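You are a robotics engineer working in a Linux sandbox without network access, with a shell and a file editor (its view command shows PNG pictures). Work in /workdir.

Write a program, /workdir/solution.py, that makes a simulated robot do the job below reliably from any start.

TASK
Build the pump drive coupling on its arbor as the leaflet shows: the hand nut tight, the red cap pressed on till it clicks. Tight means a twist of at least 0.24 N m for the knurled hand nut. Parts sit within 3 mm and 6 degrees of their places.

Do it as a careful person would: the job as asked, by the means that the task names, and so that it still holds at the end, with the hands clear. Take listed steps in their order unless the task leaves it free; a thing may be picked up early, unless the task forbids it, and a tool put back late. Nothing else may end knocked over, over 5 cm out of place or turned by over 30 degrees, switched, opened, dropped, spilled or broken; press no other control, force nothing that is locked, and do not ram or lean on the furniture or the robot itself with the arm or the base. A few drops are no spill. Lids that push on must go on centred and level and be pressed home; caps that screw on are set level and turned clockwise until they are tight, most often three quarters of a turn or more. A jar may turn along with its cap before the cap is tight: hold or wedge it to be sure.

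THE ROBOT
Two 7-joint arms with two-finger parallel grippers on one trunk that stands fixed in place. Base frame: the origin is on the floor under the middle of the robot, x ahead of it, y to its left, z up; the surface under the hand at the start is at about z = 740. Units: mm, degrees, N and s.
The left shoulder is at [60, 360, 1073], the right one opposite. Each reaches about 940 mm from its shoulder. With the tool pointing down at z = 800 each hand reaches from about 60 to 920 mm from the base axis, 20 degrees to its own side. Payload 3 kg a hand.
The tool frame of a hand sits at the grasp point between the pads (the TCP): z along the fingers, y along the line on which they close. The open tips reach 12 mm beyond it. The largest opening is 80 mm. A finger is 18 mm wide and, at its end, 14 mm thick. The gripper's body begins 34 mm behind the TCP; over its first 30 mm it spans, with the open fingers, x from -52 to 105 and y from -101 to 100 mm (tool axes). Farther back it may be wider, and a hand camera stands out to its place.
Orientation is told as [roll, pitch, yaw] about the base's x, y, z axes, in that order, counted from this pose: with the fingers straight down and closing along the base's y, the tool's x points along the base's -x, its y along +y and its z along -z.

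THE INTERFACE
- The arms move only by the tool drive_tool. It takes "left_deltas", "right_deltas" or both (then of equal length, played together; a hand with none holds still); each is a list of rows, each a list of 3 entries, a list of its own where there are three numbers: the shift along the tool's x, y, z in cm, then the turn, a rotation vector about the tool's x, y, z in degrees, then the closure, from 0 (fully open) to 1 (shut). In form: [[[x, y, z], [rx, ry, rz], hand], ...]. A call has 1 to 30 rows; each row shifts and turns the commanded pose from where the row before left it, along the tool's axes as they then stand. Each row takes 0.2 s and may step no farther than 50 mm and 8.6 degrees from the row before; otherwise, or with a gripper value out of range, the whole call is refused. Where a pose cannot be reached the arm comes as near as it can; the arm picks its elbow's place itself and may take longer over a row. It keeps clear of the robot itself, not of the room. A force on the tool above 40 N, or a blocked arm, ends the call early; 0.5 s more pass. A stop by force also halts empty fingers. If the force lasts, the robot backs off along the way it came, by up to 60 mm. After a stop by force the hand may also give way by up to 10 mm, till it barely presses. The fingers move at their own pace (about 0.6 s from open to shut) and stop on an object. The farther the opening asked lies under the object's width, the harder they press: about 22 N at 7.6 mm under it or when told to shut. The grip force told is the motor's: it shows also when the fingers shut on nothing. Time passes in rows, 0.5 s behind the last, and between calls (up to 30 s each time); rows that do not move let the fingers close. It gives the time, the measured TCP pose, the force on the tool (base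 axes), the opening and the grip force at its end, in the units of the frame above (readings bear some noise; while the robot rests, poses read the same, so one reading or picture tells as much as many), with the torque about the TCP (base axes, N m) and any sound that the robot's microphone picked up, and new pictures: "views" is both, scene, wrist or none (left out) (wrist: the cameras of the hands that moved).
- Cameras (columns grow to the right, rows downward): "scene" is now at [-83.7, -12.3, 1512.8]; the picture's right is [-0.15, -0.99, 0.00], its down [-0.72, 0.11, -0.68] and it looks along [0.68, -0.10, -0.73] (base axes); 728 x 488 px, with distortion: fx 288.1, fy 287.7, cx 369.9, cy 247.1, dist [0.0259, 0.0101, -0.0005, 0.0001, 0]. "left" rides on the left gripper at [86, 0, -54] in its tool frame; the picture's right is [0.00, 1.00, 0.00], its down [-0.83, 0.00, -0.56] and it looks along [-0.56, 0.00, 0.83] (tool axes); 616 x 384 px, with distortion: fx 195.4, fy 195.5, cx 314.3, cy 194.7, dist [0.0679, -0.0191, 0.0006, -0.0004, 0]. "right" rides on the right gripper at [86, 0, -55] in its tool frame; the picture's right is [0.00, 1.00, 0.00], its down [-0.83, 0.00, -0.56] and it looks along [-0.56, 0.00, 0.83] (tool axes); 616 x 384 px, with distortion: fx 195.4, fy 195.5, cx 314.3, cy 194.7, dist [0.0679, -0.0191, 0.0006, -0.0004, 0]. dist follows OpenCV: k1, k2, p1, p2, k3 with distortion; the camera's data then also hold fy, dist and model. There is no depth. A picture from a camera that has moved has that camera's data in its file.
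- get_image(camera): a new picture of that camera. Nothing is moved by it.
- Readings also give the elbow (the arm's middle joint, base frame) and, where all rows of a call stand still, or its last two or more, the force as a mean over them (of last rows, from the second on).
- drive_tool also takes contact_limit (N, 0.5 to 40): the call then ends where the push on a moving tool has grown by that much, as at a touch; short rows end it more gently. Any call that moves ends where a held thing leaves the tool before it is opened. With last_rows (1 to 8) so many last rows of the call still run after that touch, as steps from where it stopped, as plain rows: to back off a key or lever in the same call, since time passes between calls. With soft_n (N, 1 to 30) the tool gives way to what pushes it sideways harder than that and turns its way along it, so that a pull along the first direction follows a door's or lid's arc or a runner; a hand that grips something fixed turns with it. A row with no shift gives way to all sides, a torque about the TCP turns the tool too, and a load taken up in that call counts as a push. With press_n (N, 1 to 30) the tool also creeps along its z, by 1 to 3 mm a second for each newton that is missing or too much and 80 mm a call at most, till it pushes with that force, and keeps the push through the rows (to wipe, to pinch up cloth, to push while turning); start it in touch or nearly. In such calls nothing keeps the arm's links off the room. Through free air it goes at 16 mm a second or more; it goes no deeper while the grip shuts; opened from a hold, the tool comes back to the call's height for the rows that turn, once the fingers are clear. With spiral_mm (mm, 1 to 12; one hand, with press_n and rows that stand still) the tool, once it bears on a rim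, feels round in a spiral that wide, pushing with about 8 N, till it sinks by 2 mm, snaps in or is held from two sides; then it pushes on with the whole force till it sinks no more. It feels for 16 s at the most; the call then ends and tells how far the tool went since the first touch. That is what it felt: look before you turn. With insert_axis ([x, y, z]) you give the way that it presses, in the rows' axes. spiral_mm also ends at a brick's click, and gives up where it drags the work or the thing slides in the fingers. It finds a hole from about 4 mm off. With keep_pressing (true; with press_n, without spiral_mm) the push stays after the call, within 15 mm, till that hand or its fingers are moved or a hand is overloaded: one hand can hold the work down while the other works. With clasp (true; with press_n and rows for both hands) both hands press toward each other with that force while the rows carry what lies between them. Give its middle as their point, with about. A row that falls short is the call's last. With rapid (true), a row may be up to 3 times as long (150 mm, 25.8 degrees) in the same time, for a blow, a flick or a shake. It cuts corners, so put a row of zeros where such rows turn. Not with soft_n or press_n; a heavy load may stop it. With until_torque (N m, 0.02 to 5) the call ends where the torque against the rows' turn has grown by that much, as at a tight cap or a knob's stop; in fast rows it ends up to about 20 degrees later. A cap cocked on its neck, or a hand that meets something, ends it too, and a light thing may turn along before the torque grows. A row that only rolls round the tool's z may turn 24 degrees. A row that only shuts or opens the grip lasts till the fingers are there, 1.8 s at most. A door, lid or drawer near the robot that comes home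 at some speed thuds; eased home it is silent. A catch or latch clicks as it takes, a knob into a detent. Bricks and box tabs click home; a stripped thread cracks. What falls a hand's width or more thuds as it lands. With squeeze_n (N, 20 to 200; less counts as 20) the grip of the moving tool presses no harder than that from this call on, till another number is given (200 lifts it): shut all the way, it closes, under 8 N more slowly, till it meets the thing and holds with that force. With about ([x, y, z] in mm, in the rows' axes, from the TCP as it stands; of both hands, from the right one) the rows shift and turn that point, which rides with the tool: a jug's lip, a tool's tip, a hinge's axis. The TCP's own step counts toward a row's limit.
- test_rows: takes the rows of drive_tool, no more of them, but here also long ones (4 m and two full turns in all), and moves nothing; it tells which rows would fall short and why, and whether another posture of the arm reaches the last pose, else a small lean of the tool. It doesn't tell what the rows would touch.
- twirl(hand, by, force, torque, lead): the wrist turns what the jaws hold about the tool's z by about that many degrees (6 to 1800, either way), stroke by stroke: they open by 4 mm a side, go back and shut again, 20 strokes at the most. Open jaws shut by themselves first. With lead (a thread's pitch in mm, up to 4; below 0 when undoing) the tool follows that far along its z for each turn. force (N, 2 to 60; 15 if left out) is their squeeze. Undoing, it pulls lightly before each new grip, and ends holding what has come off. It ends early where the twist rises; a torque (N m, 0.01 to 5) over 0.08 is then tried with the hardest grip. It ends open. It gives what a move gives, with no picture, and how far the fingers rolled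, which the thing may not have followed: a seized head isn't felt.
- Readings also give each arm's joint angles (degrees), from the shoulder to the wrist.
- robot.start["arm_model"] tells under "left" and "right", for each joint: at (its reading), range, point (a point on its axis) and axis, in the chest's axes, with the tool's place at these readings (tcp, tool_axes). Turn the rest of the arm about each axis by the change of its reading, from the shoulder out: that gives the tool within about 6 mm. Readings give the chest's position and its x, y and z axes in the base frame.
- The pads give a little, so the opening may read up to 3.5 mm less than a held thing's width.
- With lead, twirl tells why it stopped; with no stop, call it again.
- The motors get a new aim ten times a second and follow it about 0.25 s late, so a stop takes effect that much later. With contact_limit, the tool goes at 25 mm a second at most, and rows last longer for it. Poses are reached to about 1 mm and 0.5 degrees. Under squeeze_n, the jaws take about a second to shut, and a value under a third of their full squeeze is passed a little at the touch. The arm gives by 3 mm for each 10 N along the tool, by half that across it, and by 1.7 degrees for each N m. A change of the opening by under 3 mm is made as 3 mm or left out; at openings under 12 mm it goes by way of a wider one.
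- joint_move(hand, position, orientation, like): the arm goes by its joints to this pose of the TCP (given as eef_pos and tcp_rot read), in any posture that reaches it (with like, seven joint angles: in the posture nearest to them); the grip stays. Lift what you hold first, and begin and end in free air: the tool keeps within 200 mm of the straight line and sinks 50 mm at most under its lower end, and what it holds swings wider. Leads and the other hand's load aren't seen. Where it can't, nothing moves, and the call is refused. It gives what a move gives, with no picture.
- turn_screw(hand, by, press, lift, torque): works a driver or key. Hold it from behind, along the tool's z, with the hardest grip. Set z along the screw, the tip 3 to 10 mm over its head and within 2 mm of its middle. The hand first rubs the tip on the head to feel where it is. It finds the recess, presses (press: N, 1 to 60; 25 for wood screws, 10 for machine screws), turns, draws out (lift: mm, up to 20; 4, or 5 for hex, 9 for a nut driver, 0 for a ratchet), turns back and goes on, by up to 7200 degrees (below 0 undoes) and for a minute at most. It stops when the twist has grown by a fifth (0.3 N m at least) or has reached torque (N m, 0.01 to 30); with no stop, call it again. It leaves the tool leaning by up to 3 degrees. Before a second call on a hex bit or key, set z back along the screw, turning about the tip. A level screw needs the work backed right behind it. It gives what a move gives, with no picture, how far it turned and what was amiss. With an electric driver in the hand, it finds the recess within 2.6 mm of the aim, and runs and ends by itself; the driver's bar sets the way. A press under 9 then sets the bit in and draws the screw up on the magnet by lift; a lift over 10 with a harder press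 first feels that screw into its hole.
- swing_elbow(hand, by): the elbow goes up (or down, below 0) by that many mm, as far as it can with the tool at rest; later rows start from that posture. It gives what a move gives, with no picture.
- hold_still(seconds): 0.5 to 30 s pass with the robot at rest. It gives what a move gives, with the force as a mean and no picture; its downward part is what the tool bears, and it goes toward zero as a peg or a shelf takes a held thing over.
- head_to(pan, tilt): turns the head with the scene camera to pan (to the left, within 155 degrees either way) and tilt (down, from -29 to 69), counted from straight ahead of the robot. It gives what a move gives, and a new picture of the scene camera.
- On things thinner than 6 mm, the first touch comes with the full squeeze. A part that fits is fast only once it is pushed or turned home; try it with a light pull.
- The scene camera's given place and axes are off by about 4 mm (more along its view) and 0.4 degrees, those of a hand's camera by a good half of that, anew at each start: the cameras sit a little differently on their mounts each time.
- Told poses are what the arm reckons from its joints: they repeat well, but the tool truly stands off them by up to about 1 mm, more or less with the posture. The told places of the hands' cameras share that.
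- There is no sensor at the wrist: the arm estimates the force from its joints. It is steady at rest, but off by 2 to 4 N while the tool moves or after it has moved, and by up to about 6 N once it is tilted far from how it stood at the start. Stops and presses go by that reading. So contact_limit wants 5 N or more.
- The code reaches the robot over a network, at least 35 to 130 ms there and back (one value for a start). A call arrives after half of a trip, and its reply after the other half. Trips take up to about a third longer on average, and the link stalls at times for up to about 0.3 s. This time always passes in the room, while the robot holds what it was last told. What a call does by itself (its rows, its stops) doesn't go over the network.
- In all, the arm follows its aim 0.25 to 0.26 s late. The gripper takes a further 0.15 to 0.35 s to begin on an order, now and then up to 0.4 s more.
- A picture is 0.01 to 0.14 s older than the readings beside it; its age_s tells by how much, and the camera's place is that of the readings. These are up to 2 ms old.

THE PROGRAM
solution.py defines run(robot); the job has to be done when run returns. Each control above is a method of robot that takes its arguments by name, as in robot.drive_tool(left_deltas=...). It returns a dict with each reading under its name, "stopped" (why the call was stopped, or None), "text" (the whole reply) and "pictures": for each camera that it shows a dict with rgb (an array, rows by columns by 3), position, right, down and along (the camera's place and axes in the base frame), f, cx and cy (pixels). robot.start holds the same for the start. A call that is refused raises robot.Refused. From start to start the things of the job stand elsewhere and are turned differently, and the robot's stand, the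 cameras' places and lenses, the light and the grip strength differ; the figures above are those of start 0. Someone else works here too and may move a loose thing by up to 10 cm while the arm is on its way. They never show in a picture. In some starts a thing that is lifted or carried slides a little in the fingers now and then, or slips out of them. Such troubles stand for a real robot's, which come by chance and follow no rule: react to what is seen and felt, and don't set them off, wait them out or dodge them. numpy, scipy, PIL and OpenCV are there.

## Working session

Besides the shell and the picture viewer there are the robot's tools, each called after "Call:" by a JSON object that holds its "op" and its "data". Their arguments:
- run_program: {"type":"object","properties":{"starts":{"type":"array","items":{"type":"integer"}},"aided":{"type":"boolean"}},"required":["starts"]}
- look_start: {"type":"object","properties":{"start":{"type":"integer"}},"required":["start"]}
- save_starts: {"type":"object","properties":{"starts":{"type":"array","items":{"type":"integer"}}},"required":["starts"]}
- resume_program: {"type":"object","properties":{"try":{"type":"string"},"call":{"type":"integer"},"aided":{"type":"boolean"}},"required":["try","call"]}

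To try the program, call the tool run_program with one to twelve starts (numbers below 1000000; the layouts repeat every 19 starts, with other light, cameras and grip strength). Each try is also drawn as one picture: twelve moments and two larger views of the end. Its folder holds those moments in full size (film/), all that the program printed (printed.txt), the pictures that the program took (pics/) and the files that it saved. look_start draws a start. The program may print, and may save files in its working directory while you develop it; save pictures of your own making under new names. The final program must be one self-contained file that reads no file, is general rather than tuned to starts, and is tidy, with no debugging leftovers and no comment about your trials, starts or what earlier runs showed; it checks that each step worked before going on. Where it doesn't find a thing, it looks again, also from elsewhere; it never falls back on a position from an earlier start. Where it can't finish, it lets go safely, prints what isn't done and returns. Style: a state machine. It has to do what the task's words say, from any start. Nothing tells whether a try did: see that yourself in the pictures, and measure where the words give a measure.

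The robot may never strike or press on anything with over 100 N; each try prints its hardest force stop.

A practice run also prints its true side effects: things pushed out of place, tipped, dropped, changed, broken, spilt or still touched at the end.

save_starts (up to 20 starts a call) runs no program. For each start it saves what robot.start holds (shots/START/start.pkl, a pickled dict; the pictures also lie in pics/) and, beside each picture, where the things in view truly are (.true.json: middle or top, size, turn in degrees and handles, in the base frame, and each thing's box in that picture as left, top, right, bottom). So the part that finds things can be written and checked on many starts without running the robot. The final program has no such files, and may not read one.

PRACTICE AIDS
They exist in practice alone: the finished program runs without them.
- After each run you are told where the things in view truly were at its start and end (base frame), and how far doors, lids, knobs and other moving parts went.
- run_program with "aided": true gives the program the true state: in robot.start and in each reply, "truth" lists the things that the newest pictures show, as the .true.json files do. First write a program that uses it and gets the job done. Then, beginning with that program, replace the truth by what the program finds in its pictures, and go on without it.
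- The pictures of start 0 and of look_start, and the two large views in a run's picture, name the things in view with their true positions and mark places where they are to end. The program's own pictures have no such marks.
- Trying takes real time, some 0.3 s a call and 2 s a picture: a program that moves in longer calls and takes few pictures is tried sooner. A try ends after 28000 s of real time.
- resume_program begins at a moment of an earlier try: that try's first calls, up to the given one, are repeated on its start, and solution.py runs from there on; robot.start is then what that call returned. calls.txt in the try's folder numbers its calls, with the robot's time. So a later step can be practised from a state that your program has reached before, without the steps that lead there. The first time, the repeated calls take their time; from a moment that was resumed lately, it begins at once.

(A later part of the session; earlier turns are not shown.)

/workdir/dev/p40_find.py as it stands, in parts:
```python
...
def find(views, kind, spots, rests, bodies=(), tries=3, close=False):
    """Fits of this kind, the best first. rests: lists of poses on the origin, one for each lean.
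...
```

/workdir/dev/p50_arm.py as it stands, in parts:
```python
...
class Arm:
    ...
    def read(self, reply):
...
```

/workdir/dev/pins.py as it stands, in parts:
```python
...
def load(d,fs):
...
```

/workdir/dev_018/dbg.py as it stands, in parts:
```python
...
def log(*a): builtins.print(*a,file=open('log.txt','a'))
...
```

View /workdir/runs/052_start182/film.png

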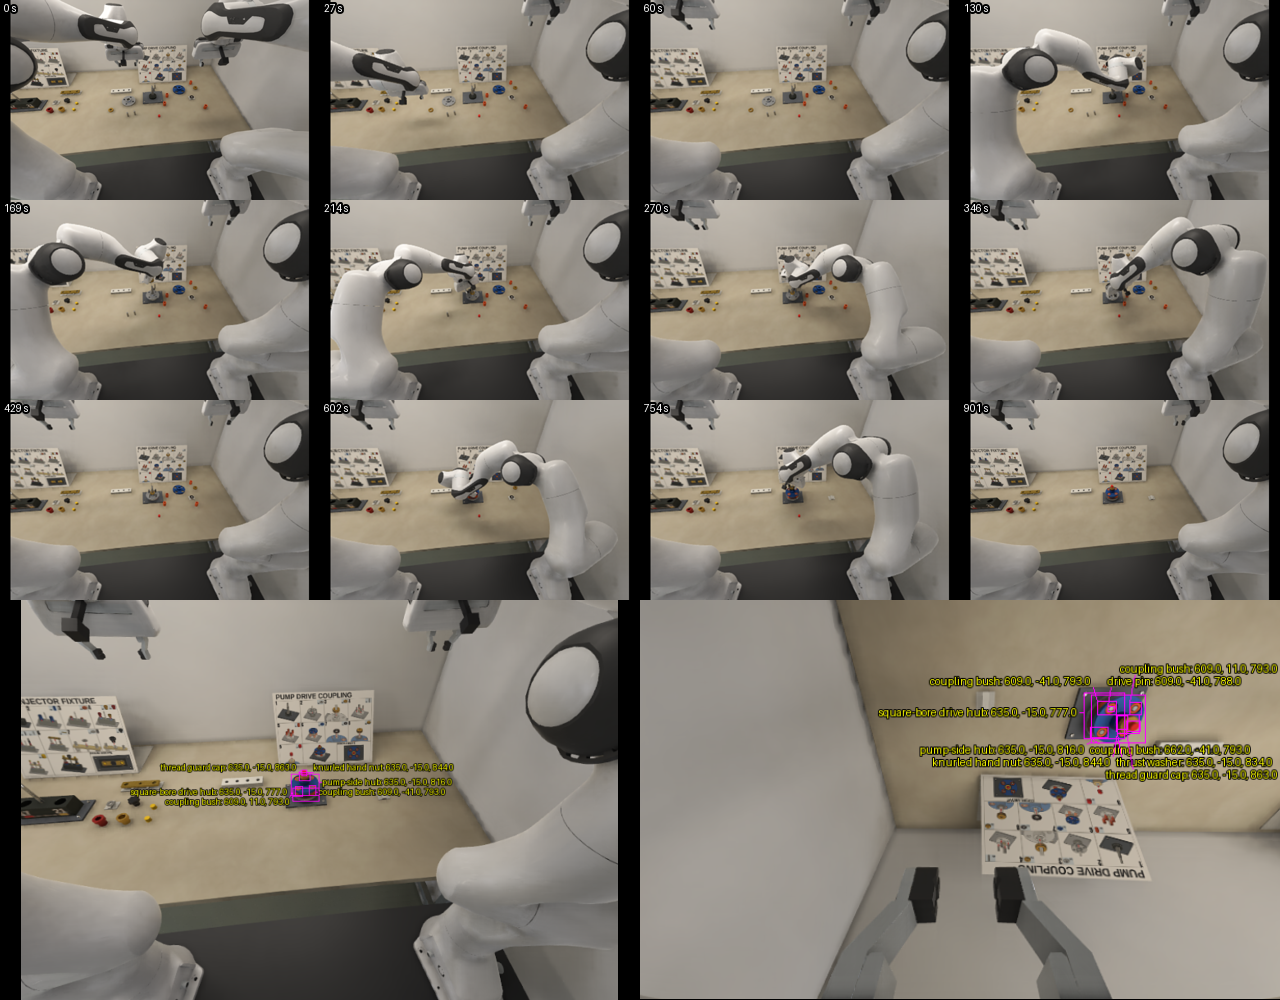

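```bash
cd /workdir; grep -A14 "STATE inspect bush" runs/052_start182/log.txt | grep "  inspect"; python3 - <<'E'
import pickle,glob
seen={}
for f in sorted(glob.glob('/workdir/runs/052_start182/v*.pkl'))[-14:]:
    d=pickle.load(open(f,'rb'))
    for t in d['truth'] or []:
        if 'bush' in t['name']: seen[tuple(t['centre'])]=f[-16:]
print(seen)
E
awk '/STATE screw/{p=1} p' runs/052_start175/log.txt | cut -c1-200 | head -90; sed -n 1,210p dev/p50_arm.py
```

```text
  inspect [-0.05  0.72  0.51] 0.02 0.96 56 err [-0.5  1.9  0.8] tilt 0
  inspect [0.05 0.3  1.43] 0.02 0.67 52 err [0.5 3.7 1.4] tilt 0
  inspect [ 0.04 -0.16 -0.49] -0.02 0.94 33 err [-0.1  1.9 -0.7] tilt 0
  inspect [ 0.77  0.44 -0.45] -0.01 0.82 58 err [-0.3  2.3 -0.8] tilt 0
{(609.0, -42.0, 793.0): 't182/v308_r_.pkl', (662.0, -41.0, 793.0): 't182/v389_r_.pkl', (661.0, 11.0, 793.0): 't182/v389_r_.pkl', (609.0, 11.0, 793.0): 't182/v389_r_.pkl', (609.0, -41.0, 793.0): 't182/v389_r_.pkl'}
STATE screw nut 798.0
  stroke 220.0 106.42 35.0 [-0.8 -4.5  1.5] [0.39 0.03 0.05]
  stroke 220.0 105.35 35.3 [-3.5 -4.2  1. ] [0.45 0.17 0.02]
  stroke 220.0 104.28 34.3 [-2.8 -3.2  2.4] [ 0.18  0.23 -0.04]
  stroke 220.0 103.21 35.0 [ 0.7 -2.3  1.1] [0.25 0.21 0.03]
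  stroke 220.0 102.14 35.3 [-2.5 -2.6  2.1] [ 0.38  0.06 -0.03]
  stroke 220.0 101.07 34.3 [ 1.2 -0.9  0.8] [ 0.31  0.23 -0.07]
  stroke 220.0 100.0 35.0 [-1.  -1.   1.8] [ 0.21 -0.04  0.07]
  stroke 220.0 98.93 35.3 [0.8 1.6 3.7] [ 0.18  0.17 -0.06]
  stroke 220.0 97.86 34.3 [2.  0.6 0.3] [ 0.34  0.28 -0.06]
  stroke 220.0 96.8 35.3 [1.9 3.5 0.7] [0.05 0.21 0.01]
STATE tighten nut 979.0
  stroke 150.0 95.92 34.6 [-0.6  2.4  0.8] [0.17 0.27 0.27]
  stroke 150.0 95.92 34.6 [-1.8  2.   0.3] [0.12 0.18 0.24]
  stroke 150.0 95.92 34.3 [0.  0.4 1.1] [0.44 0.14 0.22]
  stroke 150.0 95.92 34.3 [ 1.4 -2.2  1. ] [0.47 0.24 0.23]
   [372] stopped in row 4 (right hand): the torque grew by the amount asked; the commanded pose is now the measured one
  stroke 16.71 95.92 34.6 [-0.5 -3.1  2.8] [0.36 0.11 0.1 ]
  stroke 60.0 95.92 35.3 [-0.5 -1.   0. ] [0.36 0.11 0.12]
   pic 379
  register [ 0.2  -0.08  0.04] 0.96 119
  seat 1 0.57 77
  inspect [-0.09 -0.34  0.21] 0.03 0.57 77 err [ 1.8 -0.6  0. ] tilt 0
  nut False [-0.29 -0.26 96.17] 0.57 err [ 1.8 -0.6  0. ] tilt 0
STATE tighten nut 1053.9
  stroke 150.0 95.92 34.3 [-0.5  1.6  1.1] [0.18 0.08 0.29]
  stroke 150.0 95.92 34.3 [2.2 2.3 1. ] [0.37 0.03 0.21]
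  stroke 150.0 95.92 34.3 [ 1.3 -0.8  2.2] [ 0.37  0.23 -0.2 ]
  stroke 150.0 95.92 34.3 [-1.3 -1.4  3.6] [-0.1   0.2   0.06]
   [398] stopped in row 3 (right hand): the torque grew by the amount asked; the commanded pose is now the measured one
  stroke 15.89 95.92 34.3 [ 0.7 -0.5  1.7] [ 0.16 -0.03  0.03]
   [402] stopped in row 9 (right hand): the torque grew by the amount asked; the commanded pose is now the measured one
  stroke 49.59 95.92 34.6 [-0.1 -1.4  1.4] [0.26 0.07 0.16]
   pic 405
  register [-0.08 -0.04 -0.23] 0.97 122
  seat 1 0.57 76
  inspect [-0.42 -0.36 -0.07] -0.05 0.57 76 err [ 1.6 -0.7 -0.2] tilt 0
  nut False [-0.33 -0.32 96.16] 0.57 err [ 1.6 -0.7 -0.2] tilt 0
STATE tighten nut 1128.4
  stroke 150.0 95.92 34.3 [-0.3  1.6  0.2] [ 0.26  0.05 -0.1 ]
  stroke 150.0 95.73 34.3 [-4.2  1.2  1.9] [ 0.23  0.05 -0.03]
  stroke 150.0 95.73 34.3 [ 0.5 -0.5  0.5] [ 0.13  0.19 -0.02]
  stroke 150.0 95.73 34.3 [ 0.2 -0.9  1.1] [ 0.2   0.19 -0.1 ]
  stroke 60.0 95.73 35.3 [ 0.1 -3.   1.1] [ 0.36  0.16 -0.04]
   pic 427
  register [ 0.06 -0.07  0.1 ] 0.96 120
  seat 1 0.49 76
   pic 432
   pic 435
   pic 438
   pic 441
  register [-0.47 -0.15 -0.33] 0.96 160
  register [ 0.71 -0.35  0.32] 0.99 196
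  register [-0.2   0.66 -0.07] 0.94 162
  register [-0.8   0.29  0.04] 0.99 148
  seat 5 0.63 350
  inspect [-2.57  0.43  0.19] -0.12 0.63 350 err [-0.6  0.  -0.2] tilt 0
  nut False [ 0.2  -0.1  96.01] 0.63 err [-0.6  0.  -0.2] tilt 0
STATE tighten nut 1231.6
  stroke 150.0 95.73 34.3 [-7.6  7.7  1.5] [-0.53 -0.36  0.21]
  stroke 150.0 95.73 34.3 [-5.6  6.1  0.1] [-0.46 -0.33 -0.04]
  stroke 150.0 95.73 34.3 [-7.8  4.7  1.7] [-0.48 -0.32 -0.07]
  stroke 150.0 95.73 34.3 [-4.4  4.6 -0.4] [-0.01 -0.1  -0.05]
   [461] stopped in row 5 (left hand): the torque grew by the amount asked; the commanded pose is now the measured one
  stroke 17.6 95.73 34.6 [-0.2  2.5 -1. ] [-0.34 -0.07  0.13]
   [465] stopped in row 5 (left hand): the torque grew by the amount asked; the commanded pose is now the measured one
  stroke 19.02 95.73 34.6 [-0.4 -0.5 -2.1] [-0.09 -0.31 -0.09]
   pic 468
  register [ 0.66 -0.35 -0.06] 0.96 121
  seat 1 0.52 77
   pic 472
   pic 475
   pic 478
   pic 481
  register [-0.55 -0.39 -0.2 ] 0.97 162
  register [ 0.8  -0.34  0.24] 0.99 147
  register [ 0.18  0.45 -0.11] 0.94 160
  register [-1.05  0.58  0.25] 0.99 196
  seat 5 0.65 346
  inspect [ 0.3  -0.12  0.12] 0.02 0.65 346 err [-0.5 -0.  -0.1] tilt 0
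  nut True [ 0.26 -0.07 95.98] 0.65 err [-0.5 -0.  -0.1] tilt 0
STATE choose cap 1334.0
  grasp left [667.47 342.93 754.  ] 0.0 0 o 38.0 tip 2 0.0 0 0 sk 0.0 cost 3.03 q3 -0.7
STATE approach cap 1334.0
   pic 484
   nb cap [-0.43 -0.08 -0.  ] 0.87 31
   nb pin rack [ 0.03 -0.02 -0.08] 0.92 185
   pic 486
  close [0.02 0.38 0.03] 0.0 0.94 53 err [-0.9 -0.8 -0.3] tilt 0
STATE grip cap 1342.8
# ---------------------------------------------------------------- the arms

UPPER_ARM, FOREARM = 327.0, 393.0


class Aim:
    """A tool pose as place, yaw and tilt. The yaw counts whole turns, so it tells the wrist's way."""

    def __init__(self, p, yaw, tilt=0.0):
        self.p, self.yaw, self.tilt = np.array(p, float), float(yaw), float(tilt)

    @property
    def pose(self):
        return Pose(self.p, attitude(self.yaw, self.tilt))

    def shifted(self, shift):
        return Aim(self.p + shift, self.yaw, self.tilt)

    def raised(self, height):
        return self.shifted(height * UP)

    def at_height(self, z):
        return self.raised(z - self.p[2])

    def toward(self, other, share):
        return Aim(self.p + share * (other.p - self.p), self.yaw + share * (other.yaw - self.yaw),
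                   self.tilt + share * (other.tilt - self.tilt))


class Arm:
    """One arm: keeps track of its commanded pose and turns aims into rows."""

    def __init__(self, robot, name):
        self.robot, self.name = robot, name
        self.side = 1 if name == "left" else -1
        self.shoulder = np.array([60.0, 360.0 * self.side, 1073.0])
        self.mount, self.white, self.arbor = np.zeros(6), None, None
        self.closure, self.sounds = 0.0, ""
        self.home = Aim([600, 370 * self.side, 1280], 0)
        self.model = robot.start["arm_model"][name]
        self.chest = Pose(robot.start["chest position"], np.transpose(robot.start["chest axes"]))
        self.aim = Aim(np.zeros(3), 0.0)
        self.read(robot.start)
        self.adopt(self.pose)

    def read(self, reply):
        self.reply = reply  # DBG
        self.pose = Pose(reply[self.name + "_eef_pos"],
                         Rotation.from_euler("xyz", reply[self.name + "_tcp_rot"], degrees=True).as_matrix()
                         @ FINGERS_DOWN)
        self.force = np.array(reply[self.name + "_ft_force"], float)
        self.torque = np.array(reply[self.name + "_ft_torque"], float)  # DBG
        self.width = float(reply[self.name + "_width"])
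        self.squeeze = float(reply[self.name + "_finger_force"])
        self.joints = np.array(reply[self.name + "_joint angles"], float)
        self.sounds += str(reply.get("heard") or "")
        return reply

    def adopt(self, pose):
        """Takes this as the commanded pose."""
        self.command = pose
        yaw = self.aim.yaw + wrap(heading(pose.R[:, 1]) - 90 - self.aim.yaw)
        tilt = np.degrees(np.arctan2(-pose.R[:, 2] @ flat(yaw), -pose.R[2, 2]))
        self.aim = Aim(pose.p, yaw, tilt)
        self.doubt = 1.0

    def plan_rows(self, aims, step):
        poses, start = [], self.aim
        for aim in aims:
            swing = np.hypot(aim.yaw - start.yaw, aim.tilt - start.tilt)
            count = int(np.ceil(max(norm(aim.p - start.p) / step, swing / 7.4, 1e-6 * (aim is aims[-1]))))
            shares = np.arange(1, count + 1) / count
            if step > 20 and norm(aim.p - start.p) > 20:
                shares = np.r_[0.4 / count, shares[:-1], 1 - 0.3 / count, 1]
            poses += [start.toward(aim, share) for share in shares]
            start = aim
        return poses

    def row(self, start, end):
        return [(start.into(end.p) / 10).tolist(), rotvec(start.R.T @ end.R).tolist(), float(self.closure)]

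    def drive(self, rows, **options):
        return self.read(self.robot.drive_tool(**{self.name + "_deltas": rows}, **options))

    def still(self, count):
        return [self.row(self.command, self.command)] * count

    def move(self, *aims, step=44.0, rest=0, free=True, **options):
        """Goes through the aims; gives the reason why it didn't get there, or None. free: nothing pushes the hand."""
        askew = rotvec(self.command.R.T @ self.aim.pose.R)
        if norm(askew) > 1:
            count = int(norm(askew) // 8) + 1
            self.drive([[[0.0, 0.0, 0.0], (askew / count).tolist(), float(self.closure)]] * count)
            self.command = Pose(self.command.p, self.aim.pose.R)
        waypoints = self.plan_rows(aims, step) + [aims[-1]] * rest
        for first in range(0, len(waypoints), 30):
            batch = waypoints[first:first + 30]
            poses = [self.command] + [aim.pose for aim in batch]
            stopped = self.drive([self.row(a, b) for a, b in zip(poses, poses[1:])], **options)["stopped"]
            if not stopped and self.distance(batch[-1]) > 9:
                stopped = "the arm fell short"
                note('  SHORT', self.pose.p - batch[-1].p, self.distance(batch[-1]))  # DBG
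            if stopped:
                self.aim = min(batch, key=self.distance)
                self.adopt(Pose(self.pose.p, self.aim.pose.R) if "row's line" in stopped else self.pose)
                return stopped
            self.doubt += 0.01 + (0.0006 * norm(poses[-1].p - poses[0].p)) ** 2
            self.aim, self.command = batch[-1], poses[-1]
        if free:
            self.doubt += self.distance(self.aim) > 4
            if self.distance(self.aim) > 4: note('  off', self.pose.p - self.aim.p, self.distance(self.aim))  # DBG
            gain = self.doubt / (self.doubt + 0.12)
            self.doubt *= 1 - gain
            self.command = Pose(self.command.p + gain * (self.pose.p - self.command.p),
                                turn(0.6 * gain * rotvec(self.pose.R @ self.command.R.T)) @ self.command.R)
        return None

    def distance(self, aim):
        """How far the hand is from an aim, in mm and degrees together."""
        return norm(aim.p - self.pose.p) + norm(rotvec(aim.pose.R.T @ self.pose.R))

    def reaches(self, aims):
        """Asks the robot whether the arm can follow these aims."""
        steps, start = [], self.aim
        for aim in aims:
            count = int(abs(aim.yaw - start.yaw) // 45) + 1
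            steps += [start.toward(aim, (k + 1) / count).pose for k in range(count)]
            start = aim
        rows = [self.row(a, b) for a, b in zip([self.command] + steps, steps)]
        try:
            return "every row is in reach" in self.robot.test_rows(**{self.name + "_deltas": rows})["text"]
        except self.robot.Refused:
            return False

    def elbow_path(self, aims):
        """Where the elbow's two joints pass on the way through the aims, if the joints move as little as they can."""
        model, joints, path = self.model, self.joints, []
        for aim in self.plan_rows(aims, 60.0):
            link, points, axes = self.chest, [], []
            for point, axis, angle in zip(model["point"], model["axis"], joints - model["at"]):
                points.append(link.out(point))
                axes.append(link.R @ axis)
                rotation = turn(angle * np.array(axis))
                link = link * Pose(point - rotation @ point, rotation)
            tool = link * Pose(model["tcp"], np.transpose(model["tool_axes"]))
            slopes = np.vstack([np.cross(axes, tool.p - points).T / 1000, np.transpose(axes)])
            error = np.r_[np.degrees(aim.p - tool.p) / 1000, rotvec(aim.pose.R @ tool.R.T)]
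            joints = joints + slopes.T @ np.linalg.solve(slopes @ slopes.T + 1e-4 * np.eye(6), error)
            path += points[2:4]

    def untwist(self):
        """Takes out the twist that the upper arm gathers on its ways; the hand is high up, with no yaw or tilt."""
        for _ in range(4):
            if abs(self.joints[2]) > 24:
                like = self.joints + self.joints[2] * np.array([1, 0, -1, 0, 0, 0, 0])
                self.read(self.robot.joint_move(hand=self.name, position=self.aim.p.tolist(),
                                                orientation=[0.0, 0.0, 0.0], like=like.tolist()))
                self.aim = Aim(self.aim.p, 0)
                self.adopt(self.pose)
                note('  untwist', self.joints)  # DBG

    def open_to(self, width, rest=0, **options):
        self.closure = float(np.clip(1 - width / 80.0, 0, 1))
        return self.drive(self.still(1 + rest), **options)

    def press(self, force, **options):
        """Pushes straight down with this force."""
        self.drive(self.still(5), press_n=force, insert_axis=(self.command.R.T @ -UP).tolist(), **options)
        self.adopt(self.pose)

    def look(self):
        reply = self.robot.get_image(camera=self.name)
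        view = View(reply["pictures"][self.name], self.pose, self.width, self.mount, self.white)
        self.white = view.white
        return view

    def wrist(self, aim):
        """The frame of the wrist's bend at this aim, with z along its axis."""
        axis = aim.pose.R[:, 2]
        inward = (self.shoulder - aim.p) * [1, 1, 0]
        inward -= axis * (inward @ axis)
        inward /= norm(inward)
        across = axis[[1, 2, 0]] * inward[[2, 0, 1]] - axis[[2, 0, 1]] * inward[[1, 2, 0]]
        return Pose(aim.p - 207 * axis + 88 * inward, np.array([axis, inward, across]).T)

    def easy_yaw(self, spot):
        """The yaw at this spot that leaves the wrist as much turn one way as the other."""
        return heading(spot - self.shoulder) - 45 * self.side

    def kink(self, aim):
        """The cost of a wrist that is straight or bent backward, where the arm would swing its elbow wide."""
        reach = self.wrist(aim).p - self.shoulder
        span = norm(reach)
        dip = np.arccos(min(1.0, (span ** 2 + FOREARM ** 2 - UPPER_ARM ** 2) / (2 * span * FOREARM)))
        cosine, sine, _ = flat(np.degrees(dip - np.arcsin(reach[2] / span)) + 12)
        ahead, aside, up = attitude(aim.yaw - heading(reach), aim.tilt)[:, 2]
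        inward = -sine * ahead - cosine * up
        return 100 * max(0.0, 0.27 - np.hypot(max(inward, 0), aside)) + 30 * max(0.0, 0.25 - inward)

    def strain(self, aim):
        """How awkward an aim is for this arm: endless where it is out of reach."""
        stretch = norm(self.wrist(aim).p - self.shoulder)
        roll = abs(aim.yaw - self.easy_yaw(aim.p))
        if not 220 < stretch < UPPER_ARM + FOREARM - 2.5 or roll > 162:
            return np.inf
        return ((roll / 100) ** 4 + max(0.0, stretch - 640) / 12 + max(0.0, 100 - self.side * aim.p[1]) / 150
                + self.kink(aim))
```

```bash
cd /workdir; for f in dev/x[0-9]*.py; do echo "== $f"; head -c 700 $f | grep -v '^$' | head -8; done
```

```text
== dev/x1.py
def calibrate(a,ax,ay):
    vs=[]
    a.move(Aim([ax,ay,950],0))
    for yaw,tilt in [(0,0),(90,0),(180,0),(170,45)]:
        a.move(Aim([ax,ay,905],-a.side*yaw,tilt),rest=2); vs.append(a.look())
    f=fit_model(vs,ARBOR,upright(ax,ay,BENCH),[10,10,.7,0,0,3],reaches=(9,7,5,3,2,1.5,1.5),mount_slack=[3,3,3,.3,.3,.3])
    a.mount=f.mount; a.fix=f.pose; print('cal',f.pose.p,f.pose.yaw,f.support,f.mount)
    a.move(Aim([ax,ay,950],-a.side*90))
== dev/x10.py
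# experiment: the first take of each part is by the fingers' corners
_grasps=grasps
_done=collections.Counter()
_choose=Job.choose
def grasps(arms,part,fine):
    n=len(JOB.stack)
    force=JOB.tries["get a hold that suits the place",n]==0 and JOB.tries["get at the part",n]<2 and part.lean==0 and part.kind not in (COLLAR,WASHER) and n not in (4,5,8,9)
    want=10 if part.kind in (PIN,BUSH,PUMP_HUB) and n not in (3,7) else 7.5
== dev/x11.py
# experiment: the nut is tipped on its edge, then misread end for end once; later it is turned over several times
class Wrong(Job):
    tipped=fooled=False
    def carry(self):
        if self.kind is NUT and self.holding() and not self.tipped:
            self.tipped=True; arm=self.arm
            for yaw in arm.easy_yaw(np.array([460,0,740.]))+45*arm.side+np.array([0,45,-45,90,-90]):
                for spot in ([460,0],[430,60*arm.side],[490,120*arm.side],[430,180*arm.side]):
== dev/x2.py
def calibrate(a,ax,ay):
    vs=[]
    a.move(Aim([ax,ay,950],0))
    for yaw,tilt in [(0,0),(90,0),(180,0),(170,45)]:
        a.move(Aim([ax,ay,905],-a.side*yaw,tilt),rest=2); vs.append(a.look())
    f=fit_model(vs,ARBOR,upright(ax,ay,BENCH),[10,10,.7,0,0,3],reaches=(9,7,5,3,2,1.5,1.5),mount_slack=[3,3,3,.3,.3,.3])
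    a.mount=f.mount; a.fix=f.pose; print('cal',f.pose.p,f.pose.yaw,f.support,f.mount)
    a.move(Aim([ax,ay,950],-a.side*90))
== dev/x3.py
def calibrate(a,ax,ay):
    vs=[]
    a.move(Aim([ax,ay,950],0))
    for yaw,tilt in [(0,0),(90,0),(180,0),(170,45)]:
        a.move(Aim([ax,ay,905],-a.side*yaw,tilt),rest=2); vs.append(a.look())
    f=fit_model(vs,ARBOR,upright(ax,ay,BENCH),[10,10,.7,0,0,3],reaches=(9,7,5,3,2,1.5,1.5),mount_slack=[3,3,3,.3,.3,.3])
    a.mount=f.mount; a.fix=f.pose; print('cal',f.pose.p,f.pose.yaw,f.support,f.mount)
    a.move(Aim([ax,ay,950],-a.side*90))
== dev/x3b.py
def run(robot):
    robot=Spy(robot)
    r=robot.hold_still(seconds=0.5); robot.start=r
    L,R=Arm(robot,'left'),Arm(robot,'right')
    a=R; a.closure=1-52/80
    p=np.array([635,-115.7,852.]); a.aim.yaw=90+wrap(a.aim.yaw-90)
    def ny(): a.look(); return [t['yaw'] for t in robot.truth if t['name'] in('knurled hand nut','thrust washer')]
    def stroke(lim,shut,deg=60,per=3,sg=1):
== dev/x4.py
def run(robot):
    robot=Spy(robot); arms=[Arm(robot,'left'),Arm(robot,'right')]
    for a in arms: a.move(Aim([400,330*a.side,1000],0))
    for a in arms:
        robot.tag='sv'
        for x,y in [(470,330),(710,330),(710,90),(470,90)]:
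            a.move(Aim([x,y*a.side,950],0),rest=2); a.look()
        a.move(Aim([400,330*a.side,1000],0))
== dev/x5.py
def run(robot):
    robot=Spy(robot); j=Job(robot); a=j.arms[0]; j.arm=a
    def st(t):
        print(t,a.joints,a.reply['left_elbow'],a.pose.p,a.reply['time_s'])
    a.move(a.home,rest=2)
    for n in (2,2,3):
        for k in range(n):
            a.move(*[Aim([x,y,950],0) for x,y in LOOKOUTS],rest=1)
== dev/x6.py
class DropJob(Job):
    def carry(self):
        if self.holding() and len(self.stack) in DROPS and self.count('dropped')<DROPS[len(self.stack)]:
            a=self.arm; f=RNG.uniform(0,0.6)
            a.move(a.aim.at_height(TRAVEL))
            end=Aim(self.arbor.pose.p,a.aim.yaw,a.aim.tilt).at_height(TRAVEL); mid=a.aim.toward(end,f); mid.tilt+=RNG.uniform(20,60)*(abs(mid.tilt)<30)
            a.move(mid); a.closure=0.0; a.move(mid.toward(end,0.25),step=15,rest=3); log('   DROP (test) at',mid.p)
            return self.lost
== dev/x7.py
_grasps=grasps
FORCE=[0]
def grasps(arms,part,fine):
    for c,g in _grasps(arms,part,fine):
        if FORCE[0] and part.lean==90 and g.skew!=FORCE[0]: continue
        yield c,g
class DropJob(Job):
    def carry(self):
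== dev/x8.py
class NoPress(Job):
    def press_cap(self):
        self.clicked = "snap" in self.arm.sounds
        return self.release
def run(robot):
    NoPress(Spy(robot)).run()
== dev/x9.py
class Fake(Job):
    def release(self):
        if len(self.stack) in FAKES and not self.count('fake'):
            arm=self.arm; here=arm.aim; put=self.put
            arm.move(here.raised(60),step=10); self.glide(arm.aim.at_height(TRAVEL)); self.set_down(); log('   FAKE')
            self.fallen.pop(self.kind); arm.closure=1-(self.kind.grip+11)/80
            self.go(here.raised(40)); self.put=put
            return self.inspect
```

```bash
cd /workdir; cat > /tmp/tw.py <<'E'
import pickle,glob,re,os,sys
import numpy as np
for d in sorted(glob.glob('/workdir/runs/04[4-9]*')+glob.glob('/workdir/runs/05*')):
    if not os.path.exists(d+'/log.txt'): continue
    L=open(d+'/log.txt').read()
    ff={'left':[],'right':[]}
    for f in glob.glob(d+'/v*_align.pkl'):
        p=pickle.load(open(f,'rb')); ff[p['h']].append(p['last'][p['h']+'_finger_force'])
    t=L[L.find('STATE tighten'):] if 'STATE tighten' in L else ''
    st=re.findall(r'stroke ([-\d.]+) [\d.]+ [\d.]+ \[.*?\] \[\s*\S+\s+\S+\s+(\S+?)\s*\]',t)
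    print(os.path.basename(d),{k:round(float(np.median(v)),1) for k,v in ff.items() if v},' '.join(f"{float(a):.0f}:{b}" for a,b in st))
E
python3 /tmp/tw.py
```

```text
044_start115 {'left': 35.9, 'right': 36.1} 150:0.26 1:-0.05 1:0.08
044_start116 {'left': 21.1, 'right': 21.1} 150:0.14 150:0.2 150:0.28 150:0.33 7:-0.03 7:0.06
044_start117 {'left': 42.1, 'right': 42.1} 150:0.41 0:0.03 1:0.44
044_start118 {'left': 30.0, 'right': 30.0} 150:-0.03 150:0.17 150:0.14 150:0.23 7:-0.07 6:-0.2
044_start119 {'left': 37.9, 'right': 37.9} 150:0.29 1:-0.1 1:0.21
044_start120 {'left': 23.8, 'right': 23.9} 150:0.23 150:0.43 150:0.06 150:-0.23 15:-0.2 16:0.12
044_start121 {'left': 31.8, 'right': 32.1} 150:0.15 0:0.15 31:0.32
044_start122 {'left': 40.8, 'right': 41.0} 150:0.26 1:-0.05 1:-0.11
044_start123 {'left': 41.0, 'right': 41.0} 150:0.47 7:0.2 8:0.41
044_start124 {'left': 21.2, 'right': 21.2} 150:0.04 150:0.37 150:0.1 150:0.28 11:-0.18 27:-0.14
044_start125 {'left': 29.1, 'right': 29.1} 150:0.16 150:0.1 150:0.11 150:0.25 0:0.14 0:0.11
044_start126 {'left': 35.0, 'right': 34.8} 150:0.07 26:-0.19 26:-0.13
046_start134 {'left': 39.0, 'right': 39.2} 150:0.34 -0:0.32 2:0.11
046_start136 {'left': 22.9, 'right': 22.9} 150:0.14 150:0.12 150:0.18 150:-0.02 17:-0.04 17:-0.01
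047_start139 {'left': 23.2, 'right': 23.1} 150:0.38 150:0.36 150:0.41 150:0.45 19:0.18 14:0.06
047_start140 {'left': 37.1, 'right': 36.9} 150:0.09 1:-0.15 0:0.05
047_start141 {'left': 40.1, 'right': 40.0} 150:0.41 1:-0.24 1:-0.09
047_start142 {'left': 45.0, 'right': 44.8} 150:0.75 1:-0.25 7:-0.16
047_start143 {'left': 30.7, 'right': 30.7} 150:0.06 13:-0.36 13:0.
047_start144 {'left': 21.0, 'right': 20.8} 150:0.33 150:0.29 150:0.25 150:0.39 32:0.03 1:0.23
047_start145 {'left': 30.9, 'right': 30.9} 150:0.05 -0:0.13 0:0.07
047_start146 {'left': 22.5, 'right': 22.8} 150:0.15 150:0.27 150:0.24 150:-0.02 16:0.13 16:-0.08
047_start147 {'left': 24.0, 'right': 24.1} 150:-0.15 150:-0.18 150:-0.28 150:-0.02 22:-0.05 24:0.08
047_start148 {'left': 39.7, 'right': 40.1} 150:0.11 2:-0.05 0:-0.19
047_start149 {'left': 38.0, 'right': 38.0} 150:0.19 1:-0.04 2:-0.05
047_start150 {'left': 23.7, 'right': 23.8} 150:0.06 150:0.16 150:0.01 150:0.3 1:0.14 1:-0.03
049_start141 {'left': 40.2, 'right': 40.0} 150:0.68 9:0.31 9:0.08
049_start147 {'left': 23.8, 'right': 23.9} 150:0.37 150:0.08 150:-0.05 150:-0.1 19:0.41 4:0.1
049_start153 {'left': 37.0, 'right': 36.8} 150:-0.1 17:-0.26 1:-0.34
049_start154 {'left': 40.8, 'right': 41.2} 
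049_start155 {'left': 21.1, 'right': 20.9} 150:-0.04 150:0.12 150:-0.02 150:0.23 1:0.06 2:0.07
049_start157 {'left': 28.1, 'right': 28.0} 150:0.19 150:0.16 150:0.22 150:0.34 9:-0.15 8:0.03
050_start146 {'left': 23.1, 'right': 23.1} 
050_start149 {'left': 37.9, 'right': 38.4} 150:0.34 6:0.14 6:0.03
050_start154 {'left': 40.7, 'right': 40.9} 150:-0.01 2:-0.2 19:0.37
050_start155 {'left': 20.9, 'right': 20.9} 150:0.37 150:0.05 150:0.12 150:0.19 20:0.32 18:0.11
050_start161 {'left': 25.0, 'right': 25.2} 150:-0.08 150:0.03 150:-0.02 150:0.14 2:-0.06 1:0.11
050_start162 {'left': 28.0, 'right': 28.0} 150:0.18 150:0.17 150:0.11 150:0.23 2:-0.1 3:-0.12
052_start175 {'left': 20.9, 'right': 21.1} 150:0.27 150:0.24 150:0.22 150:0.23 17:0.1 60:0.12 150:0.29 150:0.21 150:-0.2 150:0.06 16:0.03 50:0.16 150:-0.1 150:-0.03 150:-0.02 150:-0.1 60:-0.04 150:0.21 150:-0.04 150:-0.07 150:-0.05 18:0.13 19:-0.09
052_start176 {'left': 25.9, 'right': 25.9} 150:0.04 150:0.07 150:0.07 150:-0.06 0:-0.17 0:0.11
052_start177 {'left': 30.1, 'right': 30.2} 150:0.41 150:0.28 150:0.23 150:0.36 2:-0.31 16:-0.07
052_start178 {} 
052_start179 {'left': 37.0, 'right': 37.0} 150:0.26 -0:0.16 0:0.
052_start180 {'left': 37.1, 'right': 37.0} 150:0.51 8:-0.08 4:-0.55
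052_start181 {'left': 21.1, 'right': 20.8} 150:0.25 150:0.24 150:0.35 150:0.44 12:0.03 12:0.05
052_start182 {'left': 34.0, 'right': 33.9} 150:0.19 0:-0.18 1:-0.27
052_start183 {'left': 34.9, 'right': 34.9} 150:0.12 0:0.14 0:0.38
052_start184 {'left': 25.1, 'right': 25.0} 150:0.08 150:0.13 150:0.15 150:0.19 1:-0.08 3:-0.01
052_start185 {'left': 38.9, 'right': 39.2} 150:0.72 10:0.26 3:-0.39
052_start186 {'left': 39.1, 'right': 38.8} 150:0.12 1:-0.75 16:-0.44
```

```bash
cd /workdir; cat dev/x3b.py; ls runs | awk -F_ '{print $1}' | uniq -c | tr '\n' ' '; for d in runs/00[4-9]* runs/01[0-2]*; do if grep -q "def ny" $d/solution.py 2>/dev/null; then echo "== $d"; cat $d/printed.txt | cut -c1-200 | head -50; fi; done; grep -n "NUT" dev/p20_models.py
```

```text
def run(robot):
    robot=Spy(robot)
    r=robot.hold_still(seconds=0.5); robot.start=r
    L,R=Arm(robot,'left'),Arm(robot,'right')
    a=R; a.closure=1-52/80
    p=np.array([635,-115.7,852.]); a.aim.yaw=90+wrap(a.aim.yaw-90)
    def ny(): a.look(); return [t['yaw'] for t in robot.truth if t['name'] in('knurled hand nut','thrust washer')]
    def stroke(lim,shut,deg=60,per=3,sg=1):
        a.closure=1-52/80
        a.move(Aim(p,110+sg*10),Aim(p,110),rest=1)
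        if shut: a.open_to(0,rest=1)
        b=a.torque[2]
        r=a.drive([[[0,0,0],[0,0,per*sg],a.closure]]*int(deg/per),until_torque=lim); a.adopt(a.pose)
        out=(lim,shut,per,bool(r['stopped']),round(110-a.aim.yaw,1),b,a.torque[2])
        a.open_to(52); print('S',out,ny())
    for lim in (.06,.1,.15): stroke(lim,0)
    for lim in (.15,.2,.25,.3,.3,.35,.35,.4,.4,.45,.5,.6): stroke(lim,1)
    for lim in (.3,.35,.4,.45,.5): stroke(lim,1,120,8)
    for lim in (.1,.15,.2,.25,.3,.35,.4): stroke(lim,1,12,1,-1)
      1 002       1 003       1 004       4 005       1 006       1 007       1 008       1 009       1 010       1 011      10 012       9 013       1 014       1 015       1 016       6 017      12 018       1 019       2 020       1 021       1 022       1 023       1 024       2 025       4 026      10 027       1 028       6 029       1 030      12 031       6 032       1 033       6 034      12 035      10 036       4 037      12 038       8 039       4 040      12 041       2 042      12 043      12 044      12 045       2 046      12 047      12 048       6 049       6 050      12 051      12 052 9:NUT_HOME = 96.0
80:NUT = Kind("nut", "brass", [Solid(16.9, 4, 15.8), Solid(10.9, 0, 4), Solid(5.95, 0, 15.8, hole=True)],
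85:ORDER = [DRIVE_HUB, COLLAR] + 4 * [PIN] + 4 * [BUSH] + [PUMP_HUB, WASHER, NUT, CAP]
```

```bash
cd /workdir; for d in runs/*; do if grep -q "def ny" $d/solution.py 2>/dev/null; then echo "== $d"; cat $d/printed.txt | cut -c1-160 | head -60; fi; done; cat > /tmp/ny.py <<'E'
import pickle,glob,sys,os
for d in sys.argv[1:]:
    out=[]
    for f in sorted(glob.glob(d+'/v*.pkl')):
        p=pickle.load(open(f,'rb'))
        t={x['name']:x for x in p['truth'] or []}
        n=t.get('knurled hand nut')
        if n and n['centre'][2]>830: out.append((os.path.basename(f)[1:4],n['centre'][2],n['yaw'],t.get('thrust washer',{}).get('yaw'),t.get('pump-side hub',{}).get('yaw')))
    print(d,out)
E
python3 /tmp/ny.py runs/052_start175
```

```text
== runs/014_start0
   [4] stopped in row 6 (right hand): the torque grew by the amount asked; the commanded pose is now the measured one
S (0.06, 0, 3, True, 13.6, np.float64(-0.24), np.float64(-0.1)) [-85.0, 1.0]
S (0.1, 0, 3, False, 60.4, np.float64(-0.14), np.float64(-0.15)) [-85.0, 1.0]
S (0.15, 0, 3, False, 59.9, np.float64(-0.15), np.float64(-0.18)) [-85.0, 1.0]
   [17] stopped in row 2 (right hand): the torque grew by the amount asked; the commanded pose is now the measured one
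S (0.15, 1, 3, True, 1.0, np.float64(-0.2), np.float64(-0.26)) [-85.0, -2.0]
   [22] stopped in row 2 (right hand): the torque grew by the amount asked; the commanded pose is now the measured one
S (0.2, 1, 3, True, 0.5, np.float64(-0.32), np.float64(-0.27)) [-85.0, -6.0]
   [27] stopped in row 4 (right hand): the torque grew by the amount asked; the commanded pose is now the measured one
S (0.25, 1, 3, True, 8.4, np.float64(-0.08), np.float64(-0.08)) [-85.0, -14.0]
   [32] stopped in row 4 (right hand): the torque grew by the amount asked; the commanded pose is now the measured one
S (0.3, 1, 3, True, 7.0, np.float64(-0.19), np.float64(-0.36)) [-85.0, -17.0]
   [37] stopped in row 5 (right hand): the torque grew by the amount asked; the commanded pose is now the measured one
S (0.3, 1, 3, True, 7.7, np.float64(-0.19), np.float64(-0.42)) [-85.0, -17.0]
   [42] stopped in row 17 (right hand): the torque grew by the amount asked; the commanded pose is now the measured one
S (0.35, 1, 3, True, 44.2, np.float64(-0.23), np.float64(-0.03)) [-86.0, -24.0]
   [47] stopped in row 7 (right hand): the torque grew by the amount asked; the commanded pose is now the measured one
S (0.35, 1, 3, True, 15.0, np.float64(-0.21), np.float64(-0.17)) [-86.0, -24.0]
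   [52] stopped in row 18 (right hand): the torque grew by the amount asked; the commanded pose is now the measured one
S (0.4, 1, 3, True, 46.9, np.float64(-0.14), np.float64(-0.13)) [-87.0, -25.0]
   [57] stopped in row 8 (right hand): the torque grew by the amount asked; the commanded pose is now the measured one
S (0.4, 1, 3, True, 17.7, np.float64(-0.16), np.float64(-0.1)) [-87.0, -25.0]
S (0.45, 1, 3, False, 59.6, np.float64(-0.13), np.float64(-0.06)) [-87.0, -26.0]
   [67] stopped in row 8 (right hand): the torque grew by the amount asked; the commanded pose is now the measured one
S (0.5, 1, 3, True, 18.2, np.float64(-0.33), np.float64(-0.18)) [-88.0, -26.0]
S (0.6, 1, 3, False, 59.5, np.float64(-0.04), np.float64(0.13)) [-88.0, -28.0]
   [77] stopped in row 3 (right hand): the torque grew by the amount asked; the commanded pose is now the measured one
S (0.3, 1, 8, True, 18.1, np.float64(-0.14), np.float64(-0.32)) [-88.0, -28.0]
   [82] stopped in row 8 (right hand): the torque grew by the amount asked; the commanded pose is now the measured one
S (0.35, 1, 8, True, 52.7, np.float64(-0.22), np.float64(-0.25)) [-89.0, -28.0]
S (0.4, 1, 8, False, 119.5, np.float64(-0.08), np.float64(0.15)) [-89.0, -30.0]
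S (0.45, 1, 8, False, 120.2, np.float64(-0.21), np.float64(0.1)) [-89.0, -31.0]
S (0.5, 1, 8, False, 120.0, np.float64(-0.32), np.float64(0.06)) [-90.0, -31.0]
   [102] stopped in row 3 (right hand): the torque grew by the amount asked; the commanded pose is now the measured one
S (0.1, 1, 1, True, -0.4, np.float64(-0.07), np.float64(-0.09)) [-90.0, -31.0]
   [107] stopped in row 3 (right hand): the torque grew by the amount asked; the commanded pose is now the measured one
S (0.15, 1, 1, True, -1.3, np.float64(-0.32), np.float64(-0.1)) [-90.0, -31.0]
   [112] stopped in row 12 (right hand): the torque grew by the amount asked; the commanded pose is now the measured one
S (0.2, 1, 1, True, -8.8, np.float64(-0.27), np.float64(0.02)) [-90.0, -31.0]
   [117] stopped in row 10 (right hand): the torque grew by the amount asked; the commanded pose is now the measured one
S (0.25, 1, 1, True, -8.9, np.float64(-0.15), np.float64(-0.25)) [-89.0, -31.0]
   [122] stopped in row 12 (right hand): the torque grew by the amount asked; the commanded pose is now the measured one
S (0.3, 1, 1, True, -9.9, np.float64(-0.16), np.float64(-0.04)) [-89.0, -30.0]
   [127] stopped in row 12 (right hand): the torque grew by the amount asked; the commanded pose is now the measured one
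S (0.35, 1, 1, True, -10.8, np.float64(-0.19), np.float64(-0.06)) [-89.0, -30.0]
S (0.4, 1, 1, False, -11.1, np.float64(-0.06), np.float64(-0.49)) [-88.0, -29.0]
runs/052_start175 [('299', 887.0, 121.0, 13.0, -178.0), ('304', 854.0, 121.0, 13.0, -178.0), ('379', 844.0, 99.0, 11.0, -180.0), ('405', 844.0, 97.0, 10.0, 180.0), ('427', 844.0, 96.0, 9.0, 179.0), ('432', 844.0, 96.0, 9.0, 179.0), ('435', 844.0, 96.0, 9.0, 179.0), ('438', 844.0, 96.0, 9.0, 179.0), ('441', 844.0, 96.0, 9.0, 179.0), ('468', 844.0, 94.0, 9.0, 179.0), ('472', 844.0, 94.0, 9.0, 179.0), ('475', 844.0, 94.0, 9.0, 179.0), ('478', 844.0, 94.0, 9.0, 179.0), ('481', 844.0, 94.0, 9.0, 179.0), ('484', 844.0, 94.0, 9.0, 179.0), ('486', 844.0, 94.0, 9.0, 179.0), ('493', 844.0, 94.0, 9.0, 179.0), ('500', 844.0, 94.0, 9.0, 179.0)]
```

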